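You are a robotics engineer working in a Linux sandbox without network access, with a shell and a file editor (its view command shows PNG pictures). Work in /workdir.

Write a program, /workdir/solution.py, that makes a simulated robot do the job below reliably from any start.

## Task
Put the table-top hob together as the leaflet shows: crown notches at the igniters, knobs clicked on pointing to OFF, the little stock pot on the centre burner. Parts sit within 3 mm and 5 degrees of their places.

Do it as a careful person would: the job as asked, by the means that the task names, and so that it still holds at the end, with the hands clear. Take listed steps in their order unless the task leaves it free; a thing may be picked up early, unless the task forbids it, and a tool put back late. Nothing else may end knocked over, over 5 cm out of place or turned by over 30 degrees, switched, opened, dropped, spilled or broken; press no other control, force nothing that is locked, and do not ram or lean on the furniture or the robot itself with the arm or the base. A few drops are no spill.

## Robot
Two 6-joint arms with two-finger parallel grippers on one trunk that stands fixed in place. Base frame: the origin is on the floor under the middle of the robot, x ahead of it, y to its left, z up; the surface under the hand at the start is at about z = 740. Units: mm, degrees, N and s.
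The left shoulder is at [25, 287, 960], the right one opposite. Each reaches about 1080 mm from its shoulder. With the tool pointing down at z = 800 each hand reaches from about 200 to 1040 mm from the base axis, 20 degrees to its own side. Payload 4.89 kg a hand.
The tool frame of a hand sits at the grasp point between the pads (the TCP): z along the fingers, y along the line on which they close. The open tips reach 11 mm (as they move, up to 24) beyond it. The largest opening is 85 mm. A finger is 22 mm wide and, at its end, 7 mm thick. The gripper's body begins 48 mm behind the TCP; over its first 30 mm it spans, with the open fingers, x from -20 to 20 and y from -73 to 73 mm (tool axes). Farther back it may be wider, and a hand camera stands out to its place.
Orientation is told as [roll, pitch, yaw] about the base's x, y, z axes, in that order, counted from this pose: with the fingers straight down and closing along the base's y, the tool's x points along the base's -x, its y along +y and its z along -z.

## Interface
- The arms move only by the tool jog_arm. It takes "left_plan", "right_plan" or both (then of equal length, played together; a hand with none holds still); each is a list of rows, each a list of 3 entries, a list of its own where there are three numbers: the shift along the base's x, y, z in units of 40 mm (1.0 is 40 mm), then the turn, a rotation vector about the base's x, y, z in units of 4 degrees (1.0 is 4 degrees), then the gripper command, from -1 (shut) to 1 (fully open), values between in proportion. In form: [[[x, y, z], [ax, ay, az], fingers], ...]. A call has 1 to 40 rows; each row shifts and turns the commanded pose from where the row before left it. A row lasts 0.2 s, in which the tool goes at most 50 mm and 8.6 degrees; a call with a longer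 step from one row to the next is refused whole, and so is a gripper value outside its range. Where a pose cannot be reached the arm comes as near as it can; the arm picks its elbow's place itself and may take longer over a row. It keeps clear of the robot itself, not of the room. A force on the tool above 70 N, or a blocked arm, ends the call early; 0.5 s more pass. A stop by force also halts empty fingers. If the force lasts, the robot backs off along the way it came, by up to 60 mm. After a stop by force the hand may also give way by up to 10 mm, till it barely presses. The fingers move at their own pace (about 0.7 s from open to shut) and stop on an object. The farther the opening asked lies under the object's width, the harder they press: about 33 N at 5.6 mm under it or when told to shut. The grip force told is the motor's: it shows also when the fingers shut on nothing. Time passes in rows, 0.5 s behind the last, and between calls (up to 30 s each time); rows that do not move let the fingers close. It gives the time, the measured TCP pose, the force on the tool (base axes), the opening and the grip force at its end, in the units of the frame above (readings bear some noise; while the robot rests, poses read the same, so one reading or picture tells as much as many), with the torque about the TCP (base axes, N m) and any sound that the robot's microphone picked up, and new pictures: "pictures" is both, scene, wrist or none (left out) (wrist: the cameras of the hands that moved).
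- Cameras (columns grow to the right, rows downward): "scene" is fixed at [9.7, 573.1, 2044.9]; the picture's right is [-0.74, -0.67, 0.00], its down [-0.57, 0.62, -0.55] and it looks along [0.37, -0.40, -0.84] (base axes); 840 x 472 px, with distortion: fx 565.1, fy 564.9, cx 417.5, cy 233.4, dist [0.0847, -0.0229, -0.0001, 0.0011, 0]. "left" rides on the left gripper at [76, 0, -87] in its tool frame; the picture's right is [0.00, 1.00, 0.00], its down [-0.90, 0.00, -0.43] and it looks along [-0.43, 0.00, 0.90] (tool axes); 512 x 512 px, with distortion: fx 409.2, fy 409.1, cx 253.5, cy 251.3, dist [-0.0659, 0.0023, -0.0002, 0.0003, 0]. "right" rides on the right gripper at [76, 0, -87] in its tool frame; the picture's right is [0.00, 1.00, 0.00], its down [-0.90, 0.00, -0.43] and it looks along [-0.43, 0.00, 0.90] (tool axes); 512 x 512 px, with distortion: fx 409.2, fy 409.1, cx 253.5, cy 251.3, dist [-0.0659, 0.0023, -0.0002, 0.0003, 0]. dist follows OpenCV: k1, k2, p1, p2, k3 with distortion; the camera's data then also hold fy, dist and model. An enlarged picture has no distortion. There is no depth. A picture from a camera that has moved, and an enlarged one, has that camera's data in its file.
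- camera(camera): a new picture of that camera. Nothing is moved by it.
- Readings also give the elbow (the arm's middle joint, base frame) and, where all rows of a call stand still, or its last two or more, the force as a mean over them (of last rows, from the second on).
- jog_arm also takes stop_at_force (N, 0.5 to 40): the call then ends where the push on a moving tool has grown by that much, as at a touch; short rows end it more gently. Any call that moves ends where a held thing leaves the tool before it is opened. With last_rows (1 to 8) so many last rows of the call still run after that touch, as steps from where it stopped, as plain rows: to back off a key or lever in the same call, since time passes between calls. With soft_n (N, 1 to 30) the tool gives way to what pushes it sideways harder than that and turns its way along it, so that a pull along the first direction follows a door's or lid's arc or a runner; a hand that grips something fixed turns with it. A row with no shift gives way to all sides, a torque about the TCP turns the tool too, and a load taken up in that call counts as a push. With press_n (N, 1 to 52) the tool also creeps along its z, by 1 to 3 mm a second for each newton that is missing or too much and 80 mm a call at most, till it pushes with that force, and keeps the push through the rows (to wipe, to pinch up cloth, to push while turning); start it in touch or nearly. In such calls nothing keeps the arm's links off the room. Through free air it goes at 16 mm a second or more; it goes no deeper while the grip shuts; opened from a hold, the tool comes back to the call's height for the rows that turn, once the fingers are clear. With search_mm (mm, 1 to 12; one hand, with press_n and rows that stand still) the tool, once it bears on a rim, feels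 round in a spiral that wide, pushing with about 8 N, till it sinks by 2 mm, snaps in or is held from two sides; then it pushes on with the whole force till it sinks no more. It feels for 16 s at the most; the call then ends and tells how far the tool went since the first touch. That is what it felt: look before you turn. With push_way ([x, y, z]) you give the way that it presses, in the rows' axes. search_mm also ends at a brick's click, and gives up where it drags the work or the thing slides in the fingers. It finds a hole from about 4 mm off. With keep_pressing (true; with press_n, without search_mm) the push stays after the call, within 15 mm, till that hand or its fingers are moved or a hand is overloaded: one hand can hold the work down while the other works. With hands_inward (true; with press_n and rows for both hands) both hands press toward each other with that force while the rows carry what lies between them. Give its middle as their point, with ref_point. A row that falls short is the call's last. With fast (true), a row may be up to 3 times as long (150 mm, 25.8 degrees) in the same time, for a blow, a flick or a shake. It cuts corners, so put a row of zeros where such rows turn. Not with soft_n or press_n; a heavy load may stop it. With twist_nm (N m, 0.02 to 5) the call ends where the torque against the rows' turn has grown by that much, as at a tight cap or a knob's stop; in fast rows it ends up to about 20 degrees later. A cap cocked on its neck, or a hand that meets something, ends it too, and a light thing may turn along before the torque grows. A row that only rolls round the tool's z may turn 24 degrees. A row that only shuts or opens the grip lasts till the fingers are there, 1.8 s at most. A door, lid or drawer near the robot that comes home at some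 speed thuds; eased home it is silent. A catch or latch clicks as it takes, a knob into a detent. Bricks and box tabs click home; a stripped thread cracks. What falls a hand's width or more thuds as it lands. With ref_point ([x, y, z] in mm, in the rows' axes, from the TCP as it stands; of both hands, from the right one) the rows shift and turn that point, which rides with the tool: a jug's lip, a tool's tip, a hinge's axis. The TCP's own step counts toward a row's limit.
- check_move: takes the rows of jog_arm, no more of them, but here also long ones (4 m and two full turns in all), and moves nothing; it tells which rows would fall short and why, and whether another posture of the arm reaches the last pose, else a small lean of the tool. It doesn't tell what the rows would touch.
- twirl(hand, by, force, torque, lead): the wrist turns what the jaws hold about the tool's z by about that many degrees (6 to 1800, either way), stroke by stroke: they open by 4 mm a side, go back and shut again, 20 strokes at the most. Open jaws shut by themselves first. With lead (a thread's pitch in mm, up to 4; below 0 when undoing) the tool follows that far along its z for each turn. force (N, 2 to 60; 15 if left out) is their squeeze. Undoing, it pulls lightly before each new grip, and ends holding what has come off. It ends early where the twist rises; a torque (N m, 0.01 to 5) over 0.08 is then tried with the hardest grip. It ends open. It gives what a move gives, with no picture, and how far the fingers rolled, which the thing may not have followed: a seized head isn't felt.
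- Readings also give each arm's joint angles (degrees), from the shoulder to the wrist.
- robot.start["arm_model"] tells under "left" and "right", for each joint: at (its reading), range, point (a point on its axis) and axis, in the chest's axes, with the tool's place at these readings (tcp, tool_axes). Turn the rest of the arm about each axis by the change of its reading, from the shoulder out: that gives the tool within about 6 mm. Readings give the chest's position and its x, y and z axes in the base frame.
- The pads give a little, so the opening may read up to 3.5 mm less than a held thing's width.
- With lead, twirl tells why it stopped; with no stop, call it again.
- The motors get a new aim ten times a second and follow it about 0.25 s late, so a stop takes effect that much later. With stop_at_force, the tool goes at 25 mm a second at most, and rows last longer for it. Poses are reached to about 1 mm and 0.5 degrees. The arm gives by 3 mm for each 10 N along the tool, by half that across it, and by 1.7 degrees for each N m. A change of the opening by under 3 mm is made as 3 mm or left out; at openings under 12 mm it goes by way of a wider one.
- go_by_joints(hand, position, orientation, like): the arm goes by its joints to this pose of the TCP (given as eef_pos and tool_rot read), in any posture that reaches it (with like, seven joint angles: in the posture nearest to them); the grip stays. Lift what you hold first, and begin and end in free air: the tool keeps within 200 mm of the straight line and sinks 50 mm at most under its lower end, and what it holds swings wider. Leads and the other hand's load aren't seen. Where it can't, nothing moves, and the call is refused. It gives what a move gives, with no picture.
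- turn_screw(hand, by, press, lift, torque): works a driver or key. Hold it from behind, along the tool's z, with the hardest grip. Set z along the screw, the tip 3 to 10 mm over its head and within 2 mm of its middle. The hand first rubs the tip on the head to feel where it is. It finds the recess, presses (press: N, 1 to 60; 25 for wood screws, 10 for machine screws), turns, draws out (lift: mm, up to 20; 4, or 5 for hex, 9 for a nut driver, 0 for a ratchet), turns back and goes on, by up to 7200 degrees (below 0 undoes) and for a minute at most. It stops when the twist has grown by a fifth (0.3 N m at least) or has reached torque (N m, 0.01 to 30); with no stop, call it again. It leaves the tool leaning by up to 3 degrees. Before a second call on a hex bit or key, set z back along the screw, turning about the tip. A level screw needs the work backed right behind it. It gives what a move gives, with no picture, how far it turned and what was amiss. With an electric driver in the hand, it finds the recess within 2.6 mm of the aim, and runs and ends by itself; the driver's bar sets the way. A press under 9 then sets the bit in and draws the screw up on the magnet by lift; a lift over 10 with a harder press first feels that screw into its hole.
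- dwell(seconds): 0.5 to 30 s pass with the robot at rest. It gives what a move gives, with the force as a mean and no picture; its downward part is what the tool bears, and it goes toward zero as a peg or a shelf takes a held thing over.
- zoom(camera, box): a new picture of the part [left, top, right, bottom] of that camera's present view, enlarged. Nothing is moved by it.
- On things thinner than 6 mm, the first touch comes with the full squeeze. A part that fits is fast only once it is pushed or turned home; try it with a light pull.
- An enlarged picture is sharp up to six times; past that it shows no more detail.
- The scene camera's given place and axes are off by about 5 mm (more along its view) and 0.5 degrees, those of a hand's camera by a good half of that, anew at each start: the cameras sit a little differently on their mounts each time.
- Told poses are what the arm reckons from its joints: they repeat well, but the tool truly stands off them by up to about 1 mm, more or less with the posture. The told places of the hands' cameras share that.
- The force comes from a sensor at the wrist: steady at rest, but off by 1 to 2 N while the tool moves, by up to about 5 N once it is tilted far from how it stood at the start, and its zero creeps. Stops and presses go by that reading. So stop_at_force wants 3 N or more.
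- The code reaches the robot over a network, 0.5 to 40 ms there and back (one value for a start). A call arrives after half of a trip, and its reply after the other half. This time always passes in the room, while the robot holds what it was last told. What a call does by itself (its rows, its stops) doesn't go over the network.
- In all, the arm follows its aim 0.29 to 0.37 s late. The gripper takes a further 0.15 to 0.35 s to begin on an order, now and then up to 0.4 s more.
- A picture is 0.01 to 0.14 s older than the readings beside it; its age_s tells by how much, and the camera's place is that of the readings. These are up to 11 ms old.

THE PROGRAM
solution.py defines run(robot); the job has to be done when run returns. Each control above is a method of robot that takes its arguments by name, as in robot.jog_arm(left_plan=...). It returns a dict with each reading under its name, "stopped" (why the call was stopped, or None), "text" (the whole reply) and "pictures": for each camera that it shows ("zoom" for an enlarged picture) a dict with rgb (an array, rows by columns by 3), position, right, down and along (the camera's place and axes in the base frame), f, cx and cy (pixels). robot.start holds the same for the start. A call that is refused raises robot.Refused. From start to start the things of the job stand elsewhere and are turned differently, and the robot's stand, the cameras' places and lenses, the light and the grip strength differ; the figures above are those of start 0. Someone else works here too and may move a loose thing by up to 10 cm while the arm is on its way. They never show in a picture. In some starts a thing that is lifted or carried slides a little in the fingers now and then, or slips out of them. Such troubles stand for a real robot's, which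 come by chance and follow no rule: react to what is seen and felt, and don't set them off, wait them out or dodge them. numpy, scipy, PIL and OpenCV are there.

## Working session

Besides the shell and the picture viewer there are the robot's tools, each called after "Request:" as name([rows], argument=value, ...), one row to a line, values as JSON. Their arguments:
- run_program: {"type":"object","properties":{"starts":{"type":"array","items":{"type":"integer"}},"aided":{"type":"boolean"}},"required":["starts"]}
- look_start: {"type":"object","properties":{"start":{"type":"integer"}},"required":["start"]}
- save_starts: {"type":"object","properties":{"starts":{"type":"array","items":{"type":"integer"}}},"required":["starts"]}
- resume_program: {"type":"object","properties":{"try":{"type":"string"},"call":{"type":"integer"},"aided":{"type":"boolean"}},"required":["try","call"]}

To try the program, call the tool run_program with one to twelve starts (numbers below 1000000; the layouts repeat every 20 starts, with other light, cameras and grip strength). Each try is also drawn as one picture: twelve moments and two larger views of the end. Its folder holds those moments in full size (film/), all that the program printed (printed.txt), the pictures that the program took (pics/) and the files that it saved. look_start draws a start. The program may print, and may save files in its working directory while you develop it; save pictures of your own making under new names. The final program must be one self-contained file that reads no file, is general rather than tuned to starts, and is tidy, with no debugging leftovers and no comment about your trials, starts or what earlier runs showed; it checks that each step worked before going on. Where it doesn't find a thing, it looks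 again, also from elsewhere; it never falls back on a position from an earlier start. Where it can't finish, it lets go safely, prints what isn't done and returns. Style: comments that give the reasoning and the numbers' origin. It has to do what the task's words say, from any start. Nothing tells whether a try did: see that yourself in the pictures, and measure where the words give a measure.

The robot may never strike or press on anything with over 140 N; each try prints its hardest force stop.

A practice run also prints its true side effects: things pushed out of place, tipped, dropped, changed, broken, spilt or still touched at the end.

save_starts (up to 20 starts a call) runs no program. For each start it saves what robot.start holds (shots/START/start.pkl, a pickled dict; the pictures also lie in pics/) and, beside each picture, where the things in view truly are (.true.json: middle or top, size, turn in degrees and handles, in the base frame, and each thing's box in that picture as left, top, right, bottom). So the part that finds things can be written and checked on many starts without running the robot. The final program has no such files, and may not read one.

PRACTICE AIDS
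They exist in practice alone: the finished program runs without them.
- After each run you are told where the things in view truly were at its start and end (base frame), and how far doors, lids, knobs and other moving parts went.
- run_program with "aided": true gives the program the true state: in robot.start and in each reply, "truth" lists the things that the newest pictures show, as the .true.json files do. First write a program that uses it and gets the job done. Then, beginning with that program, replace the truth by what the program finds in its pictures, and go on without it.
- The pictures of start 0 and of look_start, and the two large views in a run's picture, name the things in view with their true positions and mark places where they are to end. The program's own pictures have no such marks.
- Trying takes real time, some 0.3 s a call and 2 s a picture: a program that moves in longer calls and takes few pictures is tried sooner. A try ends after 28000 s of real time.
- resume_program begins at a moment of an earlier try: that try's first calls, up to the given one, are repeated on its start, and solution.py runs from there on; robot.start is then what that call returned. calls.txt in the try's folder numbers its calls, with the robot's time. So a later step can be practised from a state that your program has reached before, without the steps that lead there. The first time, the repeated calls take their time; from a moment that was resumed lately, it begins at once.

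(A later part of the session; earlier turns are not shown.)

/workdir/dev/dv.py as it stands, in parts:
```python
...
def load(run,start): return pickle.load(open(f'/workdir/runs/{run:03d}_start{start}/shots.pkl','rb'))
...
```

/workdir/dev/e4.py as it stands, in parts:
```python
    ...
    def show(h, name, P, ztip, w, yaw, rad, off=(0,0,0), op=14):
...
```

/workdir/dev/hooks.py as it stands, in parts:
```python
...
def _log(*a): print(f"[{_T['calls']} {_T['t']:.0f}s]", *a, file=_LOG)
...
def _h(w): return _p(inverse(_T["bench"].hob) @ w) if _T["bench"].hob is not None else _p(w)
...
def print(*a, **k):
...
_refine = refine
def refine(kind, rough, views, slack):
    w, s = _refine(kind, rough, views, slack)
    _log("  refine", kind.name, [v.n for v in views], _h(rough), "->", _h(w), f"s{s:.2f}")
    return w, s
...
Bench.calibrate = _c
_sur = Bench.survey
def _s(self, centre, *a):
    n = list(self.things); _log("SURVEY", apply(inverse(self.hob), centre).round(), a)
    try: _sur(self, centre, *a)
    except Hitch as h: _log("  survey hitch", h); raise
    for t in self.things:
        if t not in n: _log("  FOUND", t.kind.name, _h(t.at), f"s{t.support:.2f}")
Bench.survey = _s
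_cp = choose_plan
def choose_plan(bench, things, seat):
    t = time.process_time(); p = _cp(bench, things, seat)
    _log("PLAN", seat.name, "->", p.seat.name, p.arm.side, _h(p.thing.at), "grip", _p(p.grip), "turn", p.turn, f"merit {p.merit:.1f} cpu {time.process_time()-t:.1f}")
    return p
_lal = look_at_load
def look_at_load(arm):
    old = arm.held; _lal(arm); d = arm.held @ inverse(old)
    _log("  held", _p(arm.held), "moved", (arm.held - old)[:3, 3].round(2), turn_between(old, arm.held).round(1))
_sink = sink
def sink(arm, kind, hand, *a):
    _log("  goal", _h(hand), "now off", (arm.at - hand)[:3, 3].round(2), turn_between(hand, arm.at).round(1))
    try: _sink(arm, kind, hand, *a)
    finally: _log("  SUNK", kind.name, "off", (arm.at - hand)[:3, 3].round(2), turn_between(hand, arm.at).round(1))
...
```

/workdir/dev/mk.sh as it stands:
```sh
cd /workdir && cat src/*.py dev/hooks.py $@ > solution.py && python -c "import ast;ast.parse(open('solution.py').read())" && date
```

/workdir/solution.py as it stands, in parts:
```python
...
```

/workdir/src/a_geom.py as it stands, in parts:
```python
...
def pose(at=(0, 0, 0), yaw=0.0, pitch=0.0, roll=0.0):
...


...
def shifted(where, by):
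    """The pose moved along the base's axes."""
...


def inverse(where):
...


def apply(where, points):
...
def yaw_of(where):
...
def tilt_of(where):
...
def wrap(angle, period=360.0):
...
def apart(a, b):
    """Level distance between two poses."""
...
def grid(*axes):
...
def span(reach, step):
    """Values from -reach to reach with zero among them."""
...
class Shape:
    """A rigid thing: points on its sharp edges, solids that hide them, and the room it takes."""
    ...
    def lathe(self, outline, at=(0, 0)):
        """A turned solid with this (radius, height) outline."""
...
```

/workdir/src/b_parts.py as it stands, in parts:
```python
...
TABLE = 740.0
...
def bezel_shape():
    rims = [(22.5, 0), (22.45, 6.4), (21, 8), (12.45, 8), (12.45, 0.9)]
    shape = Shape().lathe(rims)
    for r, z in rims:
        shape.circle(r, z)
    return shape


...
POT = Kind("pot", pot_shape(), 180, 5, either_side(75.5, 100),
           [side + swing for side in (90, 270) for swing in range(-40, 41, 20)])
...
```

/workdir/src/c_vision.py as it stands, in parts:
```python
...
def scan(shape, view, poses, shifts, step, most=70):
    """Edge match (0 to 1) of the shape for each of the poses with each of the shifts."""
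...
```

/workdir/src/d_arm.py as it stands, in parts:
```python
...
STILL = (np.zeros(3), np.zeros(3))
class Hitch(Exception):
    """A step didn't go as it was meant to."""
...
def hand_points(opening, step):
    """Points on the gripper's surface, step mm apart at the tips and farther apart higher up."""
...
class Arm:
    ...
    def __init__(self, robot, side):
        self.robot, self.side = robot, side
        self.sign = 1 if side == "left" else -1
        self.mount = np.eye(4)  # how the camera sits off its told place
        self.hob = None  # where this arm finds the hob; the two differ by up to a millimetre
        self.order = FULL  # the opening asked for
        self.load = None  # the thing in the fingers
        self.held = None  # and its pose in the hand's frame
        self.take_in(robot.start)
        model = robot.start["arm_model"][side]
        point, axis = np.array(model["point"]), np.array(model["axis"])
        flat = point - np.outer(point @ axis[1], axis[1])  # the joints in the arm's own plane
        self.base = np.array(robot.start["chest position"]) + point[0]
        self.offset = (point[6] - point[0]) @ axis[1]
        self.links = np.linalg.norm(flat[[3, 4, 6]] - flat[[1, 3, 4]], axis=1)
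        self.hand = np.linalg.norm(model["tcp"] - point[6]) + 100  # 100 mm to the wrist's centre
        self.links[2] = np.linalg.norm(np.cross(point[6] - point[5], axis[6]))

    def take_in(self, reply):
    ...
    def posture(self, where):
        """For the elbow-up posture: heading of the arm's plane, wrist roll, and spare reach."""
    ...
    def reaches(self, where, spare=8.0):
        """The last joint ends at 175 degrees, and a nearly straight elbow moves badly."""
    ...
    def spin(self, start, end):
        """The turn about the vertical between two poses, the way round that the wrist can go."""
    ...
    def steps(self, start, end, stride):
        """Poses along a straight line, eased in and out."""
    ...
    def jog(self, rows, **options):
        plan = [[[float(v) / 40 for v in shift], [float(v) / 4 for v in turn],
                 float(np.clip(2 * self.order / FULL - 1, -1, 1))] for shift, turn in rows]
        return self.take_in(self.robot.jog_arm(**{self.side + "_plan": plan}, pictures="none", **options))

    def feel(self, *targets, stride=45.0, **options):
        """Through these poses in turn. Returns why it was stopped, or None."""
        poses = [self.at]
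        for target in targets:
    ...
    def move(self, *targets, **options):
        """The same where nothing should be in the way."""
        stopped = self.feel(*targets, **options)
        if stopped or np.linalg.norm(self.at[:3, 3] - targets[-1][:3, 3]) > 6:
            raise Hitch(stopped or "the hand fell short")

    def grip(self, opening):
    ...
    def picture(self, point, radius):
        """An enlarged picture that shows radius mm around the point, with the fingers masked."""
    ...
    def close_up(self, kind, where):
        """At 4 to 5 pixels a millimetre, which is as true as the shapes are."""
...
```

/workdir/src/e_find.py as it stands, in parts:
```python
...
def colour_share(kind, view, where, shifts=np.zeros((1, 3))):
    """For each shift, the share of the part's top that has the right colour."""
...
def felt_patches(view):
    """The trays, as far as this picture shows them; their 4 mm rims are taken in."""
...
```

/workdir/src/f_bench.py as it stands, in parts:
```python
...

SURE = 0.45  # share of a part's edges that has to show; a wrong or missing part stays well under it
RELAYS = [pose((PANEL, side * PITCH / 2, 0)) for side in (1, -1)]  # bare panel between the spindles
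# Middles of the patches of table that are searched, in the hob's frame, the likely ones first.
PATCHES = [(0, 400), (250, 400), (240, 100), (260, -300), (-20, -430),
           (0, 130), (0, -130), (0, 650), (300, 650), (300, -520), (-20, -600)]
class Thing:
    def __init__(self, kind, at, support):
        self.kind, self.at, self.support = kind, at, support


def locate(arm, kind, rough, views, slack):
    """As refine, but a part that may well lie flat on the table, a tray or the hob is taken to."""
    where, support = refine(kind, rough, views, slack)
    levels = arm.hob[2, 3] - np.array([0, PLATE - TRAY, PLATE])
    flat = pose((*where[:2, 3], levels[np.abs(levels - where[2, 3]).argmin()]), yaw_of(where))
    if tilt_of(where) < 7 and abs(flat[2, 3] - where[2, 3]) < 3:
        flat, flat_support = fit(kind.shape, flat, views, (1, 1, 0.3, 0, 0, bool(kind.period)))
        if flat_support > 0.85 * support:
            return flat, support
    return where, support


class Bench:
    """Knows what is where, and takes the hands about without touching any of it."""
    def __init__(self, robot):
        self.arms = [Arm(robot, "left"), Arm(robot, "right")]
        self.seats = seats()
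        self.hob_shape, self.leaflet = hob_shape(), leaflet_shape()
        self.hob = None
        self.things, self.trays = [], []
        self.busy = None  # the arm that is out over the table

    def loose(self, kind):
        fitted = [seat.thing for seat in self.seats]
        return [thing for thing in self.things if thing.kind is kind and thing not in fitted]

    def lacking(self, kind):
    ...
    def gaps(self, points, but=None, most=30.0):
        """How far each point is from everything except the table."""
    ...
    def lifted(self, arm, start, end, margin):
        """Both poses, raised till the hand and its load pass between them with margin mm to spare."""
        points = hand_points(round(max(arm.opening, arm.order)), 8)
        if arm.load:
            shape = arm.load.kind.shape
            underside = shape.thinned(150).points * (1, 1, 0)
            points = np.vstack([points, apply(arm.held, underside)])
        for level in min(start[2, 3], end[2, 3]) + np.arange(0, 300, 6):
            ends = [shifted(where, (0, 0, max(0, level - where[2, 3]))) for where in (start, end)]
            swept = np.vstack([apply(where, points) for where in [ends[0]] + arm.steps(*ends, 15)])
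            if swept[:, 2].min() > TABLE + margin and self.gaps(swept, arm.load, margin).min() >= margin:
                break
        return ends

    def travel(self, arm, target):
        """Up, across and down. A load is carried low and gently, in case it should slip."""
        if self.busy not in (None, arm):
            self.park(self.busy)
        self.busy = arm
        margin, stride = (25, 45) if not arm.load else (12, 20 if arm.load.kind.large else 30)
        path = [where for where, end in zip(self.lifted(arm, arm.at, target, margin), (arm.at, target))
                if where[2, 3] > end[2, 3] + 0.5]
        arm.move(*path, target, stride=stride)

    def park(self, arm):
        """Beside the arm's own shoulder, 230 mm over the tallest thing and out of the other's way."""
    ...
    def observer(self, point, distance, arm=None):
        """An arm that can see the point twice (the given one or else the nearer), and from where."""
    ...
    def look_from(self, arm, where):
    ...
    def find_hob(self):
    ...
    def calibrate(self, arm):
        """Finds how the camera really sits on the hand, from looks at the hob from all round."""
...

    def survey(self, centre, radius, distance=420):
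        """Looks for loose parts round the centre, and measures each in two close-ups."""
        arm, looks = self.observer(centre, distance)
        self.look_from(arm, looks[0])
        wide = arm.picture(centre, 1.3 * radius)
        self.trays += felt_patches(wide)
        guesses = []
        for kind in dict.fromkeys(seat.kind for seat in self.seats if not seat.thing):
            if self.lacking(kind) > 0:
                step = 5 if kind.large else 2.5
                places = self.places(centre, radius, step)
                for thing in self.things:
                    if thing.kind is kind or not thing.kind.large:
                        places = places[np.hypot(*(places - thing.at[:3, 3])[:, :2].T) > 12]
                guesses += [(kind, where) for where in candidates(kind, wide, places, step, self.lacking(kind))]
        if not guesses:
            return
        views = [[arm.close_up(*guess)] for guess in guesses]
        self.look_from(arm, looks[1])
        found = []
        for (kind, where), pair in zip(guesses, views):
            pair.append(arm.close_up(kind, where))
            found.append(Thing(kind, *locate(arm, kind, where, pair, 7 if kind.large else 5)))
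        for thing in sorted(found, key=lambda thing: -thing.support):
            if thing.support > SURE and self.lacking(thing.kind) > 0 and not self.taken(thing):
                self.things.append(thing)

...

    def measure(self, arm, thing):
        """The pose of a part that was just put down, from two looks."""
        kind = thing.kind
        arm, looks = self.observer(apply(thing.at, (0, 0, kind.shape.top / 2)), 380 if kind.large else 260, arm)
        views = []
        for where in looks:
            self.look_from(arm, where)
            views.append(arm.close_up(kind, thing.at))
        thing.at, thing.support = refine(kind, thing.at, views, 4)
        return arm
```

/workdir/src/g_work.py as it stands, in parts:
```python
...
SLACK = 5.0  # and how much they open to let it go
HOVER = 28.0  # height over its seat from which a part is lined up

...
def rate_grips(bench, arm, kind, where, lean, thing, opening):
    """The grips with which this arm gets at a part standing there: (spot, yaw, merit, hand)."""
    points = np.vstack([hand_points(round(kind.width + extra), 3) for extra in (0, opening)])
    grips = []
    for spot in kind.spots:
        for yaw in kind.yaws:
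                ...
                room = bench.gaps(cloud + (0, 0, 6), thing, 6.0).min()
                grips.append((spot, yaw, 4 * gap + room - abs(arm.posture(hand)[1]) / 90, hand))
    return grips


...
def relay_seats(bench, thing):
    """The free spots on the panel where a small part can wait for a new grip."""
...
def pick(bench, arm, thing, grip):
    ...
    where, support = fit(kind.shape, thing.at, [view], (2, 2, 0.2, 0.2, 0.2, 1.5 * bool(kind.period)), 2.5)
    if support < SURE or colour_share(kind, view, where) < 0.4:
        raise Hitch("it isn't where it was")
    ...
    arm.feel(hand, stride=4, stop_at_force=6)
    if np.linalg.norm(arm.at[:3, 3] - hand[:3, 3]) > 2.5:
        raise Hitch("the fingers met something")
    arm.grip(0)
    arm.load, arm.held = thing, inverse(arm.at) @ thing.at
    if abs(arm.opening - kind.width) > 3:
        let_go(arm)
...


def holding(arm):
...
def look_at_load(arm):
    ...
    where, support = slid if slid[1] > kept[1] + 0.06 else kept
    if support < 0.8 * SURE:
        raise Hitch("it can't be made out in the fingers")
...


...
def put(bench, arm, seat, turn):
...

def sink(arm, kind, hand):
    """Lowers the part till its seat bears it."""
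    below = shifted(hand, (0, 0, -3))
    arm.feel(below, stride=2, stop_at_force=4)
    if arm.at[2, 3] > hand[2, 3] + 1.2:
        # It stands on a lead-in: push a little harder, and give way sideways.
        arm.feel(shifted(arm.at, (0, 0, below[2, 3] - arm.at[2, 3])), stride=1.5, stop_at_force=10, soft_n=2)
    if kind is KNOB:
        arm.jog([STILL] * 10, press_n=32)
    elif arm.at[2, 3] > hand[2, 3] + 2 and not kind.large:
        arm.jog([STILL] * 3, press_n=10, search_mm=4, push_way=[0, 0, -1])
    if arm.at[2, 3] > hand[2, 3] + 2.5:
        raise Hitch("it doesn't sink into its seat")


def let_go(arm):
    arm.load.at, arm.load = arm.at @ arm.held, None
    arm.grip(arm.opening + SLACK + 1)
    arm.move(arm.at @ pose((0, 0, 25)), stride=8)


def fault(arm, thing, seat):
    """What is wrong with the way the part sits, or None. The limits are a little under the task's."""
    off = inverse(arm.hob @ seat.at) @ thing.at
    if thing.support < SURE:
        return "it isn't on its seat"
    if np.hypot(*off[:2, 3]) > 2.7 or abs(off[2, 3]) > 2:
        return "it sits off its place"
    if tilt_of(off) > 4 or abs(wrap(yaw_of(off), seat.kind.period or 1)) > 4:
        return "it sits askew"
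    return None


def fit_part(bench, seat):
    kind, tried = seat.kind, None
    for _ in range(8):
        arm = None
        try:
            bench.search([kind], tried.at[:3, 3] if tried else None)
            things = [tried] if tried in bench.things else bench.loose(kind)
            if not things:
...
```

Request:
resume_program(try="010_start0", call=498)

```text
start 0: the program ran to its end; ended at 945 s after 9 calls; force stops 0; side effects: none; picture: runs/012_start0/film.png
truly, at the start (base frame, mm): table-top hob middle [555.0, 20.0, 781.0], turned -90.0 degrees; small burner crown middle [668.0, -424.0, 758.0], turned 157.0 degrees; small burner cover middle [695.0, -313.0, 755.0], turned -90.0 degrees; medium burner crown middle [610.0, -313.0, 758.0], turned 140.0 degrees; medium burner cover middle [507.0, -533.0, 746.0], turned -50.0 degrees; big burner crown middle [479.0, 398.0, 758.0], turned 68.0 degrees; ring burner cover middle [615.0, 394.0, 755.0], turned -92.0 degrees; inner burner crown middle [710.0, 436.0, 758.0], turned -92.0 degrees; inner burner cover middle [865.0, 373.0, 746.0], turned -109.0 degrees; side grate middle [825.0, 217.0, 771.0], turned -90.0 degrees; ringed centre grate middle [825.0, -155.0, 771.0], turned -90.0 degrees; side grate middle [825.0, 42.0, 771.0], turned -90.0 degrees; knob bezel middle [523.0, -291.0, 753.0], turned -90.0 degrees; knob bezel middle [630.0, -535.0, 744.0], turned 173.0 degrees; knob bezel middle [398.0, -289.0, 750.0], turned -7.0 degrees; little stock pot middle [880.0, -408.0, 803.0], turned -93.0 degrees
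truly, at the end (base frame, mm): table-top hob middle [555.0, 20.0, 781.0], turned -90.0 degrees; small burner crown middle [587.0, 187.0, 816.0], turned -90.0 degrees; small burner cover middle [588.0, 187.0, 826.0], turned -75.0 degrees; side grate middle [588.0, 188.0, 825.0], turned -90.0 degrees; ringed centre grate middle [589.0, 21.0, 825.0], turned -90.0 degrees; side grate middle [588.0, -147.0, 825.0], turned -90.0 degrees; knob bezel middle [443.0, -147.0, 807.0], turned -90.0 degrees; knob bezel middle [443.0, 187.0, 807.0], turned -171.0 degrees; knob bezel middle [443.0, 21.0, 807.0], turned 22.0 degrees; little stock pot middle [880.0, -408.0, 803.0], turned -93.0 degrees; brass control knob middle [465.0, -285.0, 764.0], turned -13.0 degrees; brass control knob middle [443.0, 188.0, 828.0], turned -103.0 degrees; brass control knob middle [389.0, -422.0, 755.0], turned -86.0 degrees; big burner board middle [577.0, 395.0, 744.0], turned -92.0 degrees; grate board middle [825.0, 20.0, 744.0], turned -90.0 degrees
0 4 {} [442.4, 187.5, 868.1] -168.2 [0.3, 0.7, -0.1] -0.01 10.0  None
-2 8 {'stop_at_force': 4} [442.5, 187.7, 857.5] -168.3 [-0.3, 0.2, 1.4] 0.0 10.0 stopped in row 8 (right hand): the force on the tool changed None
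-1.5 12 {'stop_at_force': 30} [442.4, 187.6, 856.2] -168.3 [-0.6, -1.0, 1.3] 0.0 10.0 stopped in row 12 (right hand): the force on the tool change snap
0 4 {'twist_nm': 0.3} [442.7, 187.3, 856.1] -179.9 [-0.2, 0.3, -0.2] -0.01 10.0  pop
0 4 {'twist_nm': 0.3} [442.5, 187.4, 856.1] 168.2 [0.0, 0.4, -0.3] -0.02 10.0  None
1 12 {'stop_at_force': 15} [442.5, 187.7, 856.2] 168.2 [-0.1, 0.8, -1.5] -0.01 10.0 stopped in row 9 (right hand): the force on the tool changed snap
1 16 {'stop_at_force': 30} [442.3, 186.9, 872.3] 168.2 [0.3, 0.0, -1.4] -0.02 10.0  pop
0 2 {} [442.3, 186.9, 872.3] 168.2 [0.1, -0.3, -0.9] -0.02 17.2  None
5 5 {} [442.1, 186.9, 897.4] 168.2 [-0.3, 0.0, -0.6] -0.04 17.2  None
```

```bash
cd /workdir; python3 - <<'EOF'
import re
def sub(f, a, b, n=1):
    s=open(f).read(); assert s.count(a)>=1, (f,a); open(f,'w').write(s.replace(a,b,n))
sub('src/b_parts.py','''    rims = [(22.5, 0), (22.45, 6.4), (21, 8), (12.45, 8), (12.45, 0.9)]
    shape = Shape().lathe(rims)
''','''    """No edge at the foot: the wall mirrors whatever it stands on."""
    rims = [(22.5, 5.8), (21, 8), (12.45, 8), (12.45, 0.9)]
    shape = Shape().lathe([(22.5, 0)] + rims)
''')
sub('src/d_arm.py','''        return self.take_in(self.robot.jog_arm(**{self.side + "_plan": plan}, pictures="none", **options))
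''','''        try:
            return self.take_in(self.robot.jog_arm(**{self.side + "_plan": plan}, pictures="none", **options))
        except self.robot.Refused as refusal:
            raise Hitch(f"the move was refused ({refusal})") from None
''')
sub('src/d_arm.py','''        """The same where nothing should be in the way."""
        stopped = self.feel(*targets, **options)
        if stopped or np.linalg.norm(self.at[:3, 3] - targets[-1][:3, 3]) > 6:
            raise Hitch(stopped or "the hand fell short")
''','''        """The same where nothing should be in the way. After a press the aim lags, hence two goes."""
        for way in (targets, targets[-1:]):
            stopped = self.feel(*way, **options)
            if stopped:
                raise Hitch(stopped)
            if self.miss(way[-1]) < 4:
                return
        raise Hitch("the hand fell short")

    def miss(self, target):
        return np.linalg.norm(self.at[:3, 3] - target[:3, 3])

    def rise(self, by, **options):
        """Straight up or down, till something stops it."""
        return self.feel(shifted(self.at, (0, 0, by)), **options)
''')
s=open('src/f_bench.py').read()
s=s.replace('''SURE = 0.45  # share of a part's edges that has to show; a wrong or missing part stays well under it
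''','''# Shares of a part's edges that have to show. Other things pass for up to 0.3 of a small part, and the
# hob's rails for 0.42 of a grate, so a find under SURE counts only when nothing better turns up.
SURE, LIKELY = 0.48, 0.35
STRAY = 100.0  # how far someone may move a loose thing
''')
s=s.replace('''        self.kind, self.at, self.support = kind, at, support
''','''        self.kind, self.at, self.support = kind, at, support
        self.doubted = False  # it may have moved: still an obstacle, but to be looked for again
''')
s=s.replace('''    def loose(self, kind):
        fitted = [seat.thing for seat in self.seats]
        return [thing for thing in self.things if thing.kind is kind and thing not in fitted]
''','''    def unfitted(self):
        fitted = [seat.thing for seat in self.seats]
        return [thing for thing in self.things if thing not in fitted]

    def loose(self, kind):
        return [thing for thing in self.unfitted() if thing.kind is kind and not thing.doubted]
''')
s=s.replace('''        self.things, self.trays = [], []
''','''        self.things, self.trays = [], []
        self.mishaps = []  # poses in which a hand had trouble
''')
s=s.replace('''        for level in min(start[2, 3], end[2, 3]) + np.arange(0, 300, 6):
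            ends = [shifted(where, (0, 0, max(0, level - where[2, 3]))) for where in (start, end)]
            swept = np.vstack([apply(where, points) for where in [ends[0]] + arm.steps(*ends, 15)])
            if swept[:, 2].min() > TABLE + margin and self.gaps(swept, arm.load, margin).min() >= margin:
                break
        return ends
''','''        strays = [thing for thing in self.unfitted() if thing is not arm.load and apart(start, end) > 60]
        for level in min(start[2, 3], end[2, 3]) + np.arange(0, 300, 6):
            ends = [shifted(where, (0, 0, max(0, level - where[2, 3]))) for where in (start, end)]
            swept = np.vstack([apply(where, points) for where in [ends[0]] + arm.steps(*ends, 15)])
            if (swept[:, 2].min() > TABLE + margin and self.gaps(swept, arm.load, margin).min() >= margin
                    and not any(within_range(thing, swept, margin) for thing in strays)):
                break
        return ends
''')
s=s.replace('''        arm.move(*path, target, stride=stride)
''','''        cloud = apply(target, hand_points(round(max(arm.opening, arm.order)), 8))
        if any(within_range(thing, cloud, 0) for thing in self.unfitted() if thing is not arm.load):
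            # Something may have been moved under the hand, so it comes down by feel.
            above = shifted(target, (0, 0, max(0, TABLE + POT.shape.top + 10 - cloud[:, 2].min())))
            arm.move(*path, max([above] + path[-1:], key=lambda where: where[2, 3]), stride=stride)
            arm.move(target, stride=5, stop_at_force=10)
        else:
            arm.move(*path, target, stride=stride)
''')
s=s.replace('''def locate(arm''','''def within_range(thing, points, margin):
    """Whether the thing could touch any of the points if it were moved."""
    shape, (x, y, z) = thing.kind.shape, thing.at[:3, 3]
    low = points[points[:, 2] < z + shape.top + margin]
    return (np.hypot(low[:, 0] - x, low[:, 1] - y) < shape.radius + STRAY).any()


def locate(arm''')
open('src/f_bench.py','w').write(s)
EOF
sed -n '/def travel/,/def park/p' src/f_bench.py
```

```text
    def travel(self, arm, target):
        """Up, across and down. A load is carried low and gently, in case it should slip."""
        if self.busy not in (None, arm):
            self.park(self.busy)
        self.busy = arm
        margin, stride = (25, 45) if not arm.load else (12, 20 if arm.load.kind.large else 30)
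        path = [where for where, end in zip(self.lifted(arm, arm.at, target, margin), (arm.at, target))
                if where[2, 3] > end[2, 3] + 0.5]
        cloud = apply(target, hand_points(round(max(arm.opening, arm.order)), 8))
        if any(within_range(thing, cloud, 0) for thing in self.unfitted() if thing is not arm.load):
            # Something may have been moved under the hand, so it comes down by feel.
            above = shifted(target, (0, 0, max(0, TABLE + POT.shape.top + 10 - cloud[:, 2].min())))
            arm.move(*path, max([above] + path[-1:], key=lambda where: where[2, 3]), stride=stride)
            arm.move(target, stride=5, stop_at_force=10)
        else:
            arm.move(*path, target, stride=stride)

    def park(self, arm):
```

```bash
cd /workdir; python3 - <<'EOF'
s=open('src/f_bench.py').read()
a=s.index('        path = [where for where, end in zip(self.lifted'); b=s.index('    def park(self')
s=s[:a]+'''        start, end = self.lifted(arm, arm.at, target, margin)
        arm.move(*[start] * (arm.miss(start) > 0.5), end, stride=stride)
        if end[2, 3] > target[2, 3] + 0.5:
            arm.move(target, stride=5, stop_at_force=10)  # by feel: something may have been moved there

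'''+s[b:]
s=s.replace('''        strays = [thing for thing in self.unfitted() if thing is not arm.load and apart(start, end) > 60]
''','''        far = np.linalg.norm((end - start)[:3, 3]) > 80
        strays = [thing for thing in self.unfitted() if thing is not arm.load and far]
''')
a=s.index('    def survey(self'); b=s.index('    def measure(self')
s=s[:a]+'''    def survey(self, centre, radius, distance, rises=(0,)):
        """What may be loose parts round the centre, each measured in two close-ups.

        With rises it allows for parts that lie that much higher, on top of something.
        """
        arm, looks = self.observer(centre, distance)
        self.look_from(arm, looks[0])
        wide = arm.picture(centre, 1.3 * radius)
        self.trays += felt_patches(wide)
        guesses = []
        for kind in dict.fromkeys(seat.kind for seat in self.seats):
            if self.lacking(kind) > 0:
                step = 5 if kind.large else 2.5
                places = self.places(centre, radius, step)
                for thing in self.things:
                    if not thing.doubted and thing.kind is kind:
                        places = places[np.hypot(*(places - thing.at[:3, 3])[:, :2].T) > 12]
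                places = np.vstack([places + (0, 0, rise) for rise in rises])
                count = self.lacking(kind) + len(rises) // 2
                guesses += [(kind, where) for where in candidates(kind, wide, places, step, count)]
        if not guesses:
            return []
        views = [[arm.close_up(*guess)] for guess in guesses]
        self.look_from(arm, looks[1])
        found = []
        for (kind, where), pair in zip(guesses, views):
            pair.append(arm.close_up(kind, where))
            roughs = [where] + [at_depth(kind, where, pair)] * (len(rises) > 1)
            found += [Thing(kind, *locate(arm, kind, rough, pair, 7 if kind.large else 5)) for rough in roughs]
        return found

    def accept(self, found, least):
        """Takes in the best finds; each replaces the nearest doubted part of its kind."""
        for new in sorted(found, key=lambda thing: -thing.support):
            if new.support > least and self.lacking(new.kind) > 0 and not self.taken(new):
                doubted = [old for old in self.things if old.doubted and old.kind is new.kind]
                if doubted:
                    self.things.remove(min(doubted, key=lambda old: apart(old.at, new.at)))
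                self.things.append(new)

    def taken(self, new):
        """Whether a known part already stands where this one seems to be."""
        return any(apart(new.at, old.at) < 0.8 * (new.kind.shape.radius + old.kind.shape.radius) / 2
                   and abs(old.at[2, 3] - new.at[2, 3]) < (12 if old.kind is new.kind else 4)
                   for old in self.things if not old.doubted and old.kind.large == new.kind.large)

    def search(self):
        """Round the places where parts were last known, then patch by patch till none is lacking."""
        patches = [(apply(self.hob, (x, y, TRAY - PLATE * (x > 120 or abs(y) > 250))), 220, (0,))
                   for x, y in PATCHES]
        found = []
        for distance in (420, 340):
            near = [(self.places(thing.at[:3, 3], 0, 1)[0], 1.5 * STRAY, (0, 15, 30, 45))
                    for thing in self.things if thing.doubted]
            for centre, radius, rises in near + patches:
                if not any(self.lacking(seat.kind) > 0 for seat in self.seats):
                    return
                with contextlib.suppress(Hitch):
                    found += self.survey(centre, radius, distance, rises)
                self.accept(found, SURE)
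            self.accept(found, LIKELY)

'''+s[b:]
open('src/f_bench.py','w').write(s)

s=open('src/e_find.py').read()
s=s.replace('''def refine(kind''','''def at_depth(kind, rough, views):
    """Slides a guess along the first picture's line of sight till the second picture agrees."""
    ray = apply(rough, (0, 0, kind.shape.top / 2)) - views[0].pose[:3, 3]
    shifts = np.outer(span(40, 2), ray / np.linalg.norm(ray))[:, None] + grid(span(4, 2), span(4, 2), [0])
    shifts = shifts.reshape(-1, 3)
    return shifted(rough, shifts[sum(scan(kind.shape, view, [rough], shifts, 3) for view in views).argmax()])


def refine(kind''')
open('src/e_find.py','w').write(s)

s=open('src/g_work.py').read()
s=s.replace('''                grips.append((spot, yaw, 4 * gap + room - abs(arm.posture(hand)[1]) / 90, hand))
''','''                troubles = sum(apart(hand, old) < 60 and abs(wrap(yaw_of(hand) - yaw_of(old))) < 25
                               for old in bench.mishaps)
                grips.append((spot, yaw, 4 * gap + room - abs(arm.posture(hand)[1]) / 90 - 3 * troubles, hand))
''')
s=s.replace('''    if support < SURE or colour_share(kind, view, where) < 0.4:''','''    if support < LIKELY or colour_share(kind, view, where) < 0.4:''')
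s=s.replace('''    if np.linalg.norm(arm.at[:3, 3] - hand[:3, 3]) > 2.5:''','''    if arm.miss(hand) > 2.5:''')
s=s.replace('''    arm.load, arm.held = thing, inverse(arm.at) @ thing.at
''','''    arm.load, arm.held, arm.origin = thing, inverse(arm.at) @ thing.at, arm.at
''')
s=s.replace("0.8 * SURE","LIKELY")
a=s.index('def sink(arm')
s=s[:a]+'''def sink(arm, kind, hand):
    """Lowers the part till its seat bears it."""
    def proud():
        if not holding(arm):
            raise Hitch("it slipped out")
        return arm.at[2, 3] - hand[2, 3] - SNAP * (kind is KNOB)

    arm.feel(shifted(hand, (0, 0, -3)), stride=2, stop_at_force=4)
    if proud() > 1.2:
        # It stands on a lead-in: push a little harder, and give way sideways.
        arm.rise(-3 - proud(), stride=1.5, stop_at_force=10, soft_n=2)
    if proud() > 2.5 and not kind.large:
        arm.jog([STILL] * 3, press_n=10, search_mm=4, push_way=[0, 0, -1])
    if proud() > 2.5:
        raise Hitch("it doesn't sink into its seat")
    if kind is KNOB:
        # A push fit takes 30 N at most, for which the arm gives 9 mm. It lets go again at over 15 N.
        arm.rise(-18, stride=1.5, stop_at_force=30)
        if not arm.rise(6, stride=1, stop_at_force=4) or proud() > 2:
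            raise Hitch("it hasn't clicked on")


def let_go(arm):
    arm.load.at, arm.load = arm.at @ arm.held, None
    arm.grip(arm.opening + SLACK + 1)
    arm.move(arm.at @ pose((0, 0, 45)), stride=10)


def set_down(bench, arm, grip):
    """Puts the load on a free spot of the panel, or else back where it came from."""
    kind, hands = arm.load.kind, []
    for seat in relay_seats(bench, arm.load):
        for yaw in range(0, 360, 15):
            hand = arm.hob @ seat.at @ pose(yaw=yaw) @ grip
            fingers = apply(hand, hand_points(round(kind.width + SLACK), 3))
            if arm.reaches(hand) and bench.gaps(fingers + (0, 0, 2), arm.load).min() > 1:
                hands.append(hand)
    hand = min(hands, key=lambda hand: arm.miss(hand) + abs(arm.spin(arm.at, hand)), default=arm.origin)
    arm.rise(HOVER, stride=5, stop_at_force=30)
    bench.travel(arm, shifted(hand, (0, 0, HOVER)))
    arm.feel(hand, stride=3, stop_at_force=4)
    let_go(arm)


def recover(bench, plan):
    """Leaves the hand empty and clear, and the part to be looked for again."""
    arm = plan.arm
    bench.mishaps.append(arm.at)
    plan.thing.doubted = True
    with contextlib.suppress(Hitch):
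        if holding(arm):
            set_down(bench, arm, plan.grip)
    with contextlib.suppress(Hitch):
        if holding(arm):
            arm.rise(-150, stride=4, stop_at_force=4)
        if arm.load:
            let_go(arm)
        else:
            arm.move(arm.at @ pose((0, 0, 45)), stride=10)


def fault(arm, thing, seat):
    """What is wrong with the way the part sits, or None. The limits are a little under the task's."""
    off = inverse(arm.hob @ seat.at) @ thing.at
    if np.hypot(*off[:2, 3]) > 2.7 or abs(off[2, 3]) > 2:
        return "it sits off its place"
    if tilt_of(off) > 4.5 or abs(wrap(yaw_of(off), seat.kind.period or 1)) > 4:
        return "it sits askew"
    return None


def bring(bench, seat):
    """Takes a part to its seat, or to the panel on its way there."""
    things = bench.loose(seat.kind)
    if not things:
        raise Hitch("it is nowhere to be seen")
    # One that is already on the hob goes first, since it may be in the way.
    on_hob = [thing for thing in things if thing.at[2, 3] > TABLE + PLATE - 10]
    plan = choose_plan(bench, on_hob[:1] or things, seat)
    arm, thing = plan.arm, plan.thing
    try:
        pick(bench, arm, thing, plan.grip)
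        put(bench, arm, plan.seat, plan.turn)
        arm = bench.measure(arm, thing)
        if thing.support < LIKELY:
            raise Hitch("it isn't where it was put")
    except Hitch:
        recover(bench, plan)
        raise
    if plan.seat is seat:
        problem = fault(arm, thing, seat)
        if problem:
            raise Hitch(problem)
        seat.thing = thing


def assemble(bench):
    bench.find_hob()
    for arm in bench.arms:
        bench.calibrate(arm)
    bench.search()
    for seat in bench.seats:
        for _ in range(TRIES):
            try:
                if bench.lacking(seat.kind) > 0:
                    bench.search()
                bring(bench, seat)
            except Hitch as hitch:
                print(f"{seat.name}: {hitch}")
            if seat.thing:
                break
        else:
            return  # what follows would stand on it or come out of order


def run(robot):
    bench = Bench(robot)
    try:
        assemble(bench)
    except Hitch as hitch:
        print(hitch)
    with contextlib.suppress(Hitch):
        bench.park(bench.busy or bench.arms[0])
    left = [seat.name for seat in bench.seats if not seat.thing]
    print("Not done: " + ", ".join(left) if left else "The hob is put together.")
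'''
s=s.replace('''HOVER = 28.0''','''SNAP = 1.4  # how far a knob goes down as it clicks
TRIES = 8  # goes at one seat
HOVER = 28.0''')
open('src/g_work.py','w').write(s)
s=open('src/d_arm.py').read()
s=s.replace('''        self.held = None  # and its pose in the hand's frame
''','''        self.held = None  # its pose in the hand's frame
        self.origin = None  # and the hand's pose when it was taken up
''')
open('src/d_arm.py','w').write(s)

s=open('dev/hooks.py').read()
a=s.index('_sur = Bench.survey'); b=s.index('_cp = choose_plan')
s=s[:a]+'''_sur = Bench.survey
def _s(self, centre, *a):
    _log("SURVEY", apply(inverse(self.hob), centre).round(), a)
    try: return _sur(self, centre, *a)
    except Hitch as h: _log("  survey hitch", h); raise
Bench.survey = _s
_acc = Bench.accept
def _a(self, found, least):
    n = list(self.things); _acc(self, found, least)
    for t in self.things:
        if t not in n: _log("  FOUND", t.kind.name, _h(t.at), f"s{t.support:.2f}")
Bench.accept = _a
_cand = candidates
def candidates(kind, view, places, step, count):
    out = _cand(kind, view, places, step, count)
    for w in out: _log("  cand", kind.name, _h(w), f"c{scan(kind.shape, view, [w], np.zeros((1, 3)), step)[0, 0] * colour_share(kind, view, w)[0]:.2f}")
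    return out
'''+s[b:]
open('dev/hooks.py','w').write(s)
EOF
sh dev/mk.sh; python3 -m pyflakes solution.py 2>&1 | head; python3 -c "import ast;ast.parse(open('/workdir/solution.py').read())"
```

```text
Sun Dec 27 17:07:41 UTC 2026
python3.13: No module named pyflakes
```

```bash
cd /workdir; python3 - <<'EOF'
s=open('src/f_bench.py').read()
s=s.replace('''            near = [(self.places(thing.at[:3, 3], 0, 1)[0], 1.5 * STRAY, (0, 15, 30, 45))
                    for thing in self.things if thing.doubted]
''','''            near = [(thing.at[:3, 3], 1.5 * STRAY, (0, 15, 30, 45)) for thing in self.things if thing.doubted]
''')
open('src/f_bench.py','w').write(s)
EOF
sh dev/mk.sh; cat > dev/sum.sh <<'EOF'
#!/bin/sh
# summary of runs: dev/sum.sh 013
for d in /workdir/runs/$1_*; do echo "== $d: $(grep -c RESULT $d/log.txt) results; $(tail -n 1 $d/printed.txt)"; grep -E "PRINT|Error|Traceback|heard|-> relay" $d/log.txt | grep -v "heard: snap'" | sed -E 's/jog.*(heard[^]]*)\].*/\1/' | cut -c1-170; done
EOF
chmod +x dev/sum.sh
```

```text
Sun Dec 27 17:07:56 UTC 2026
```

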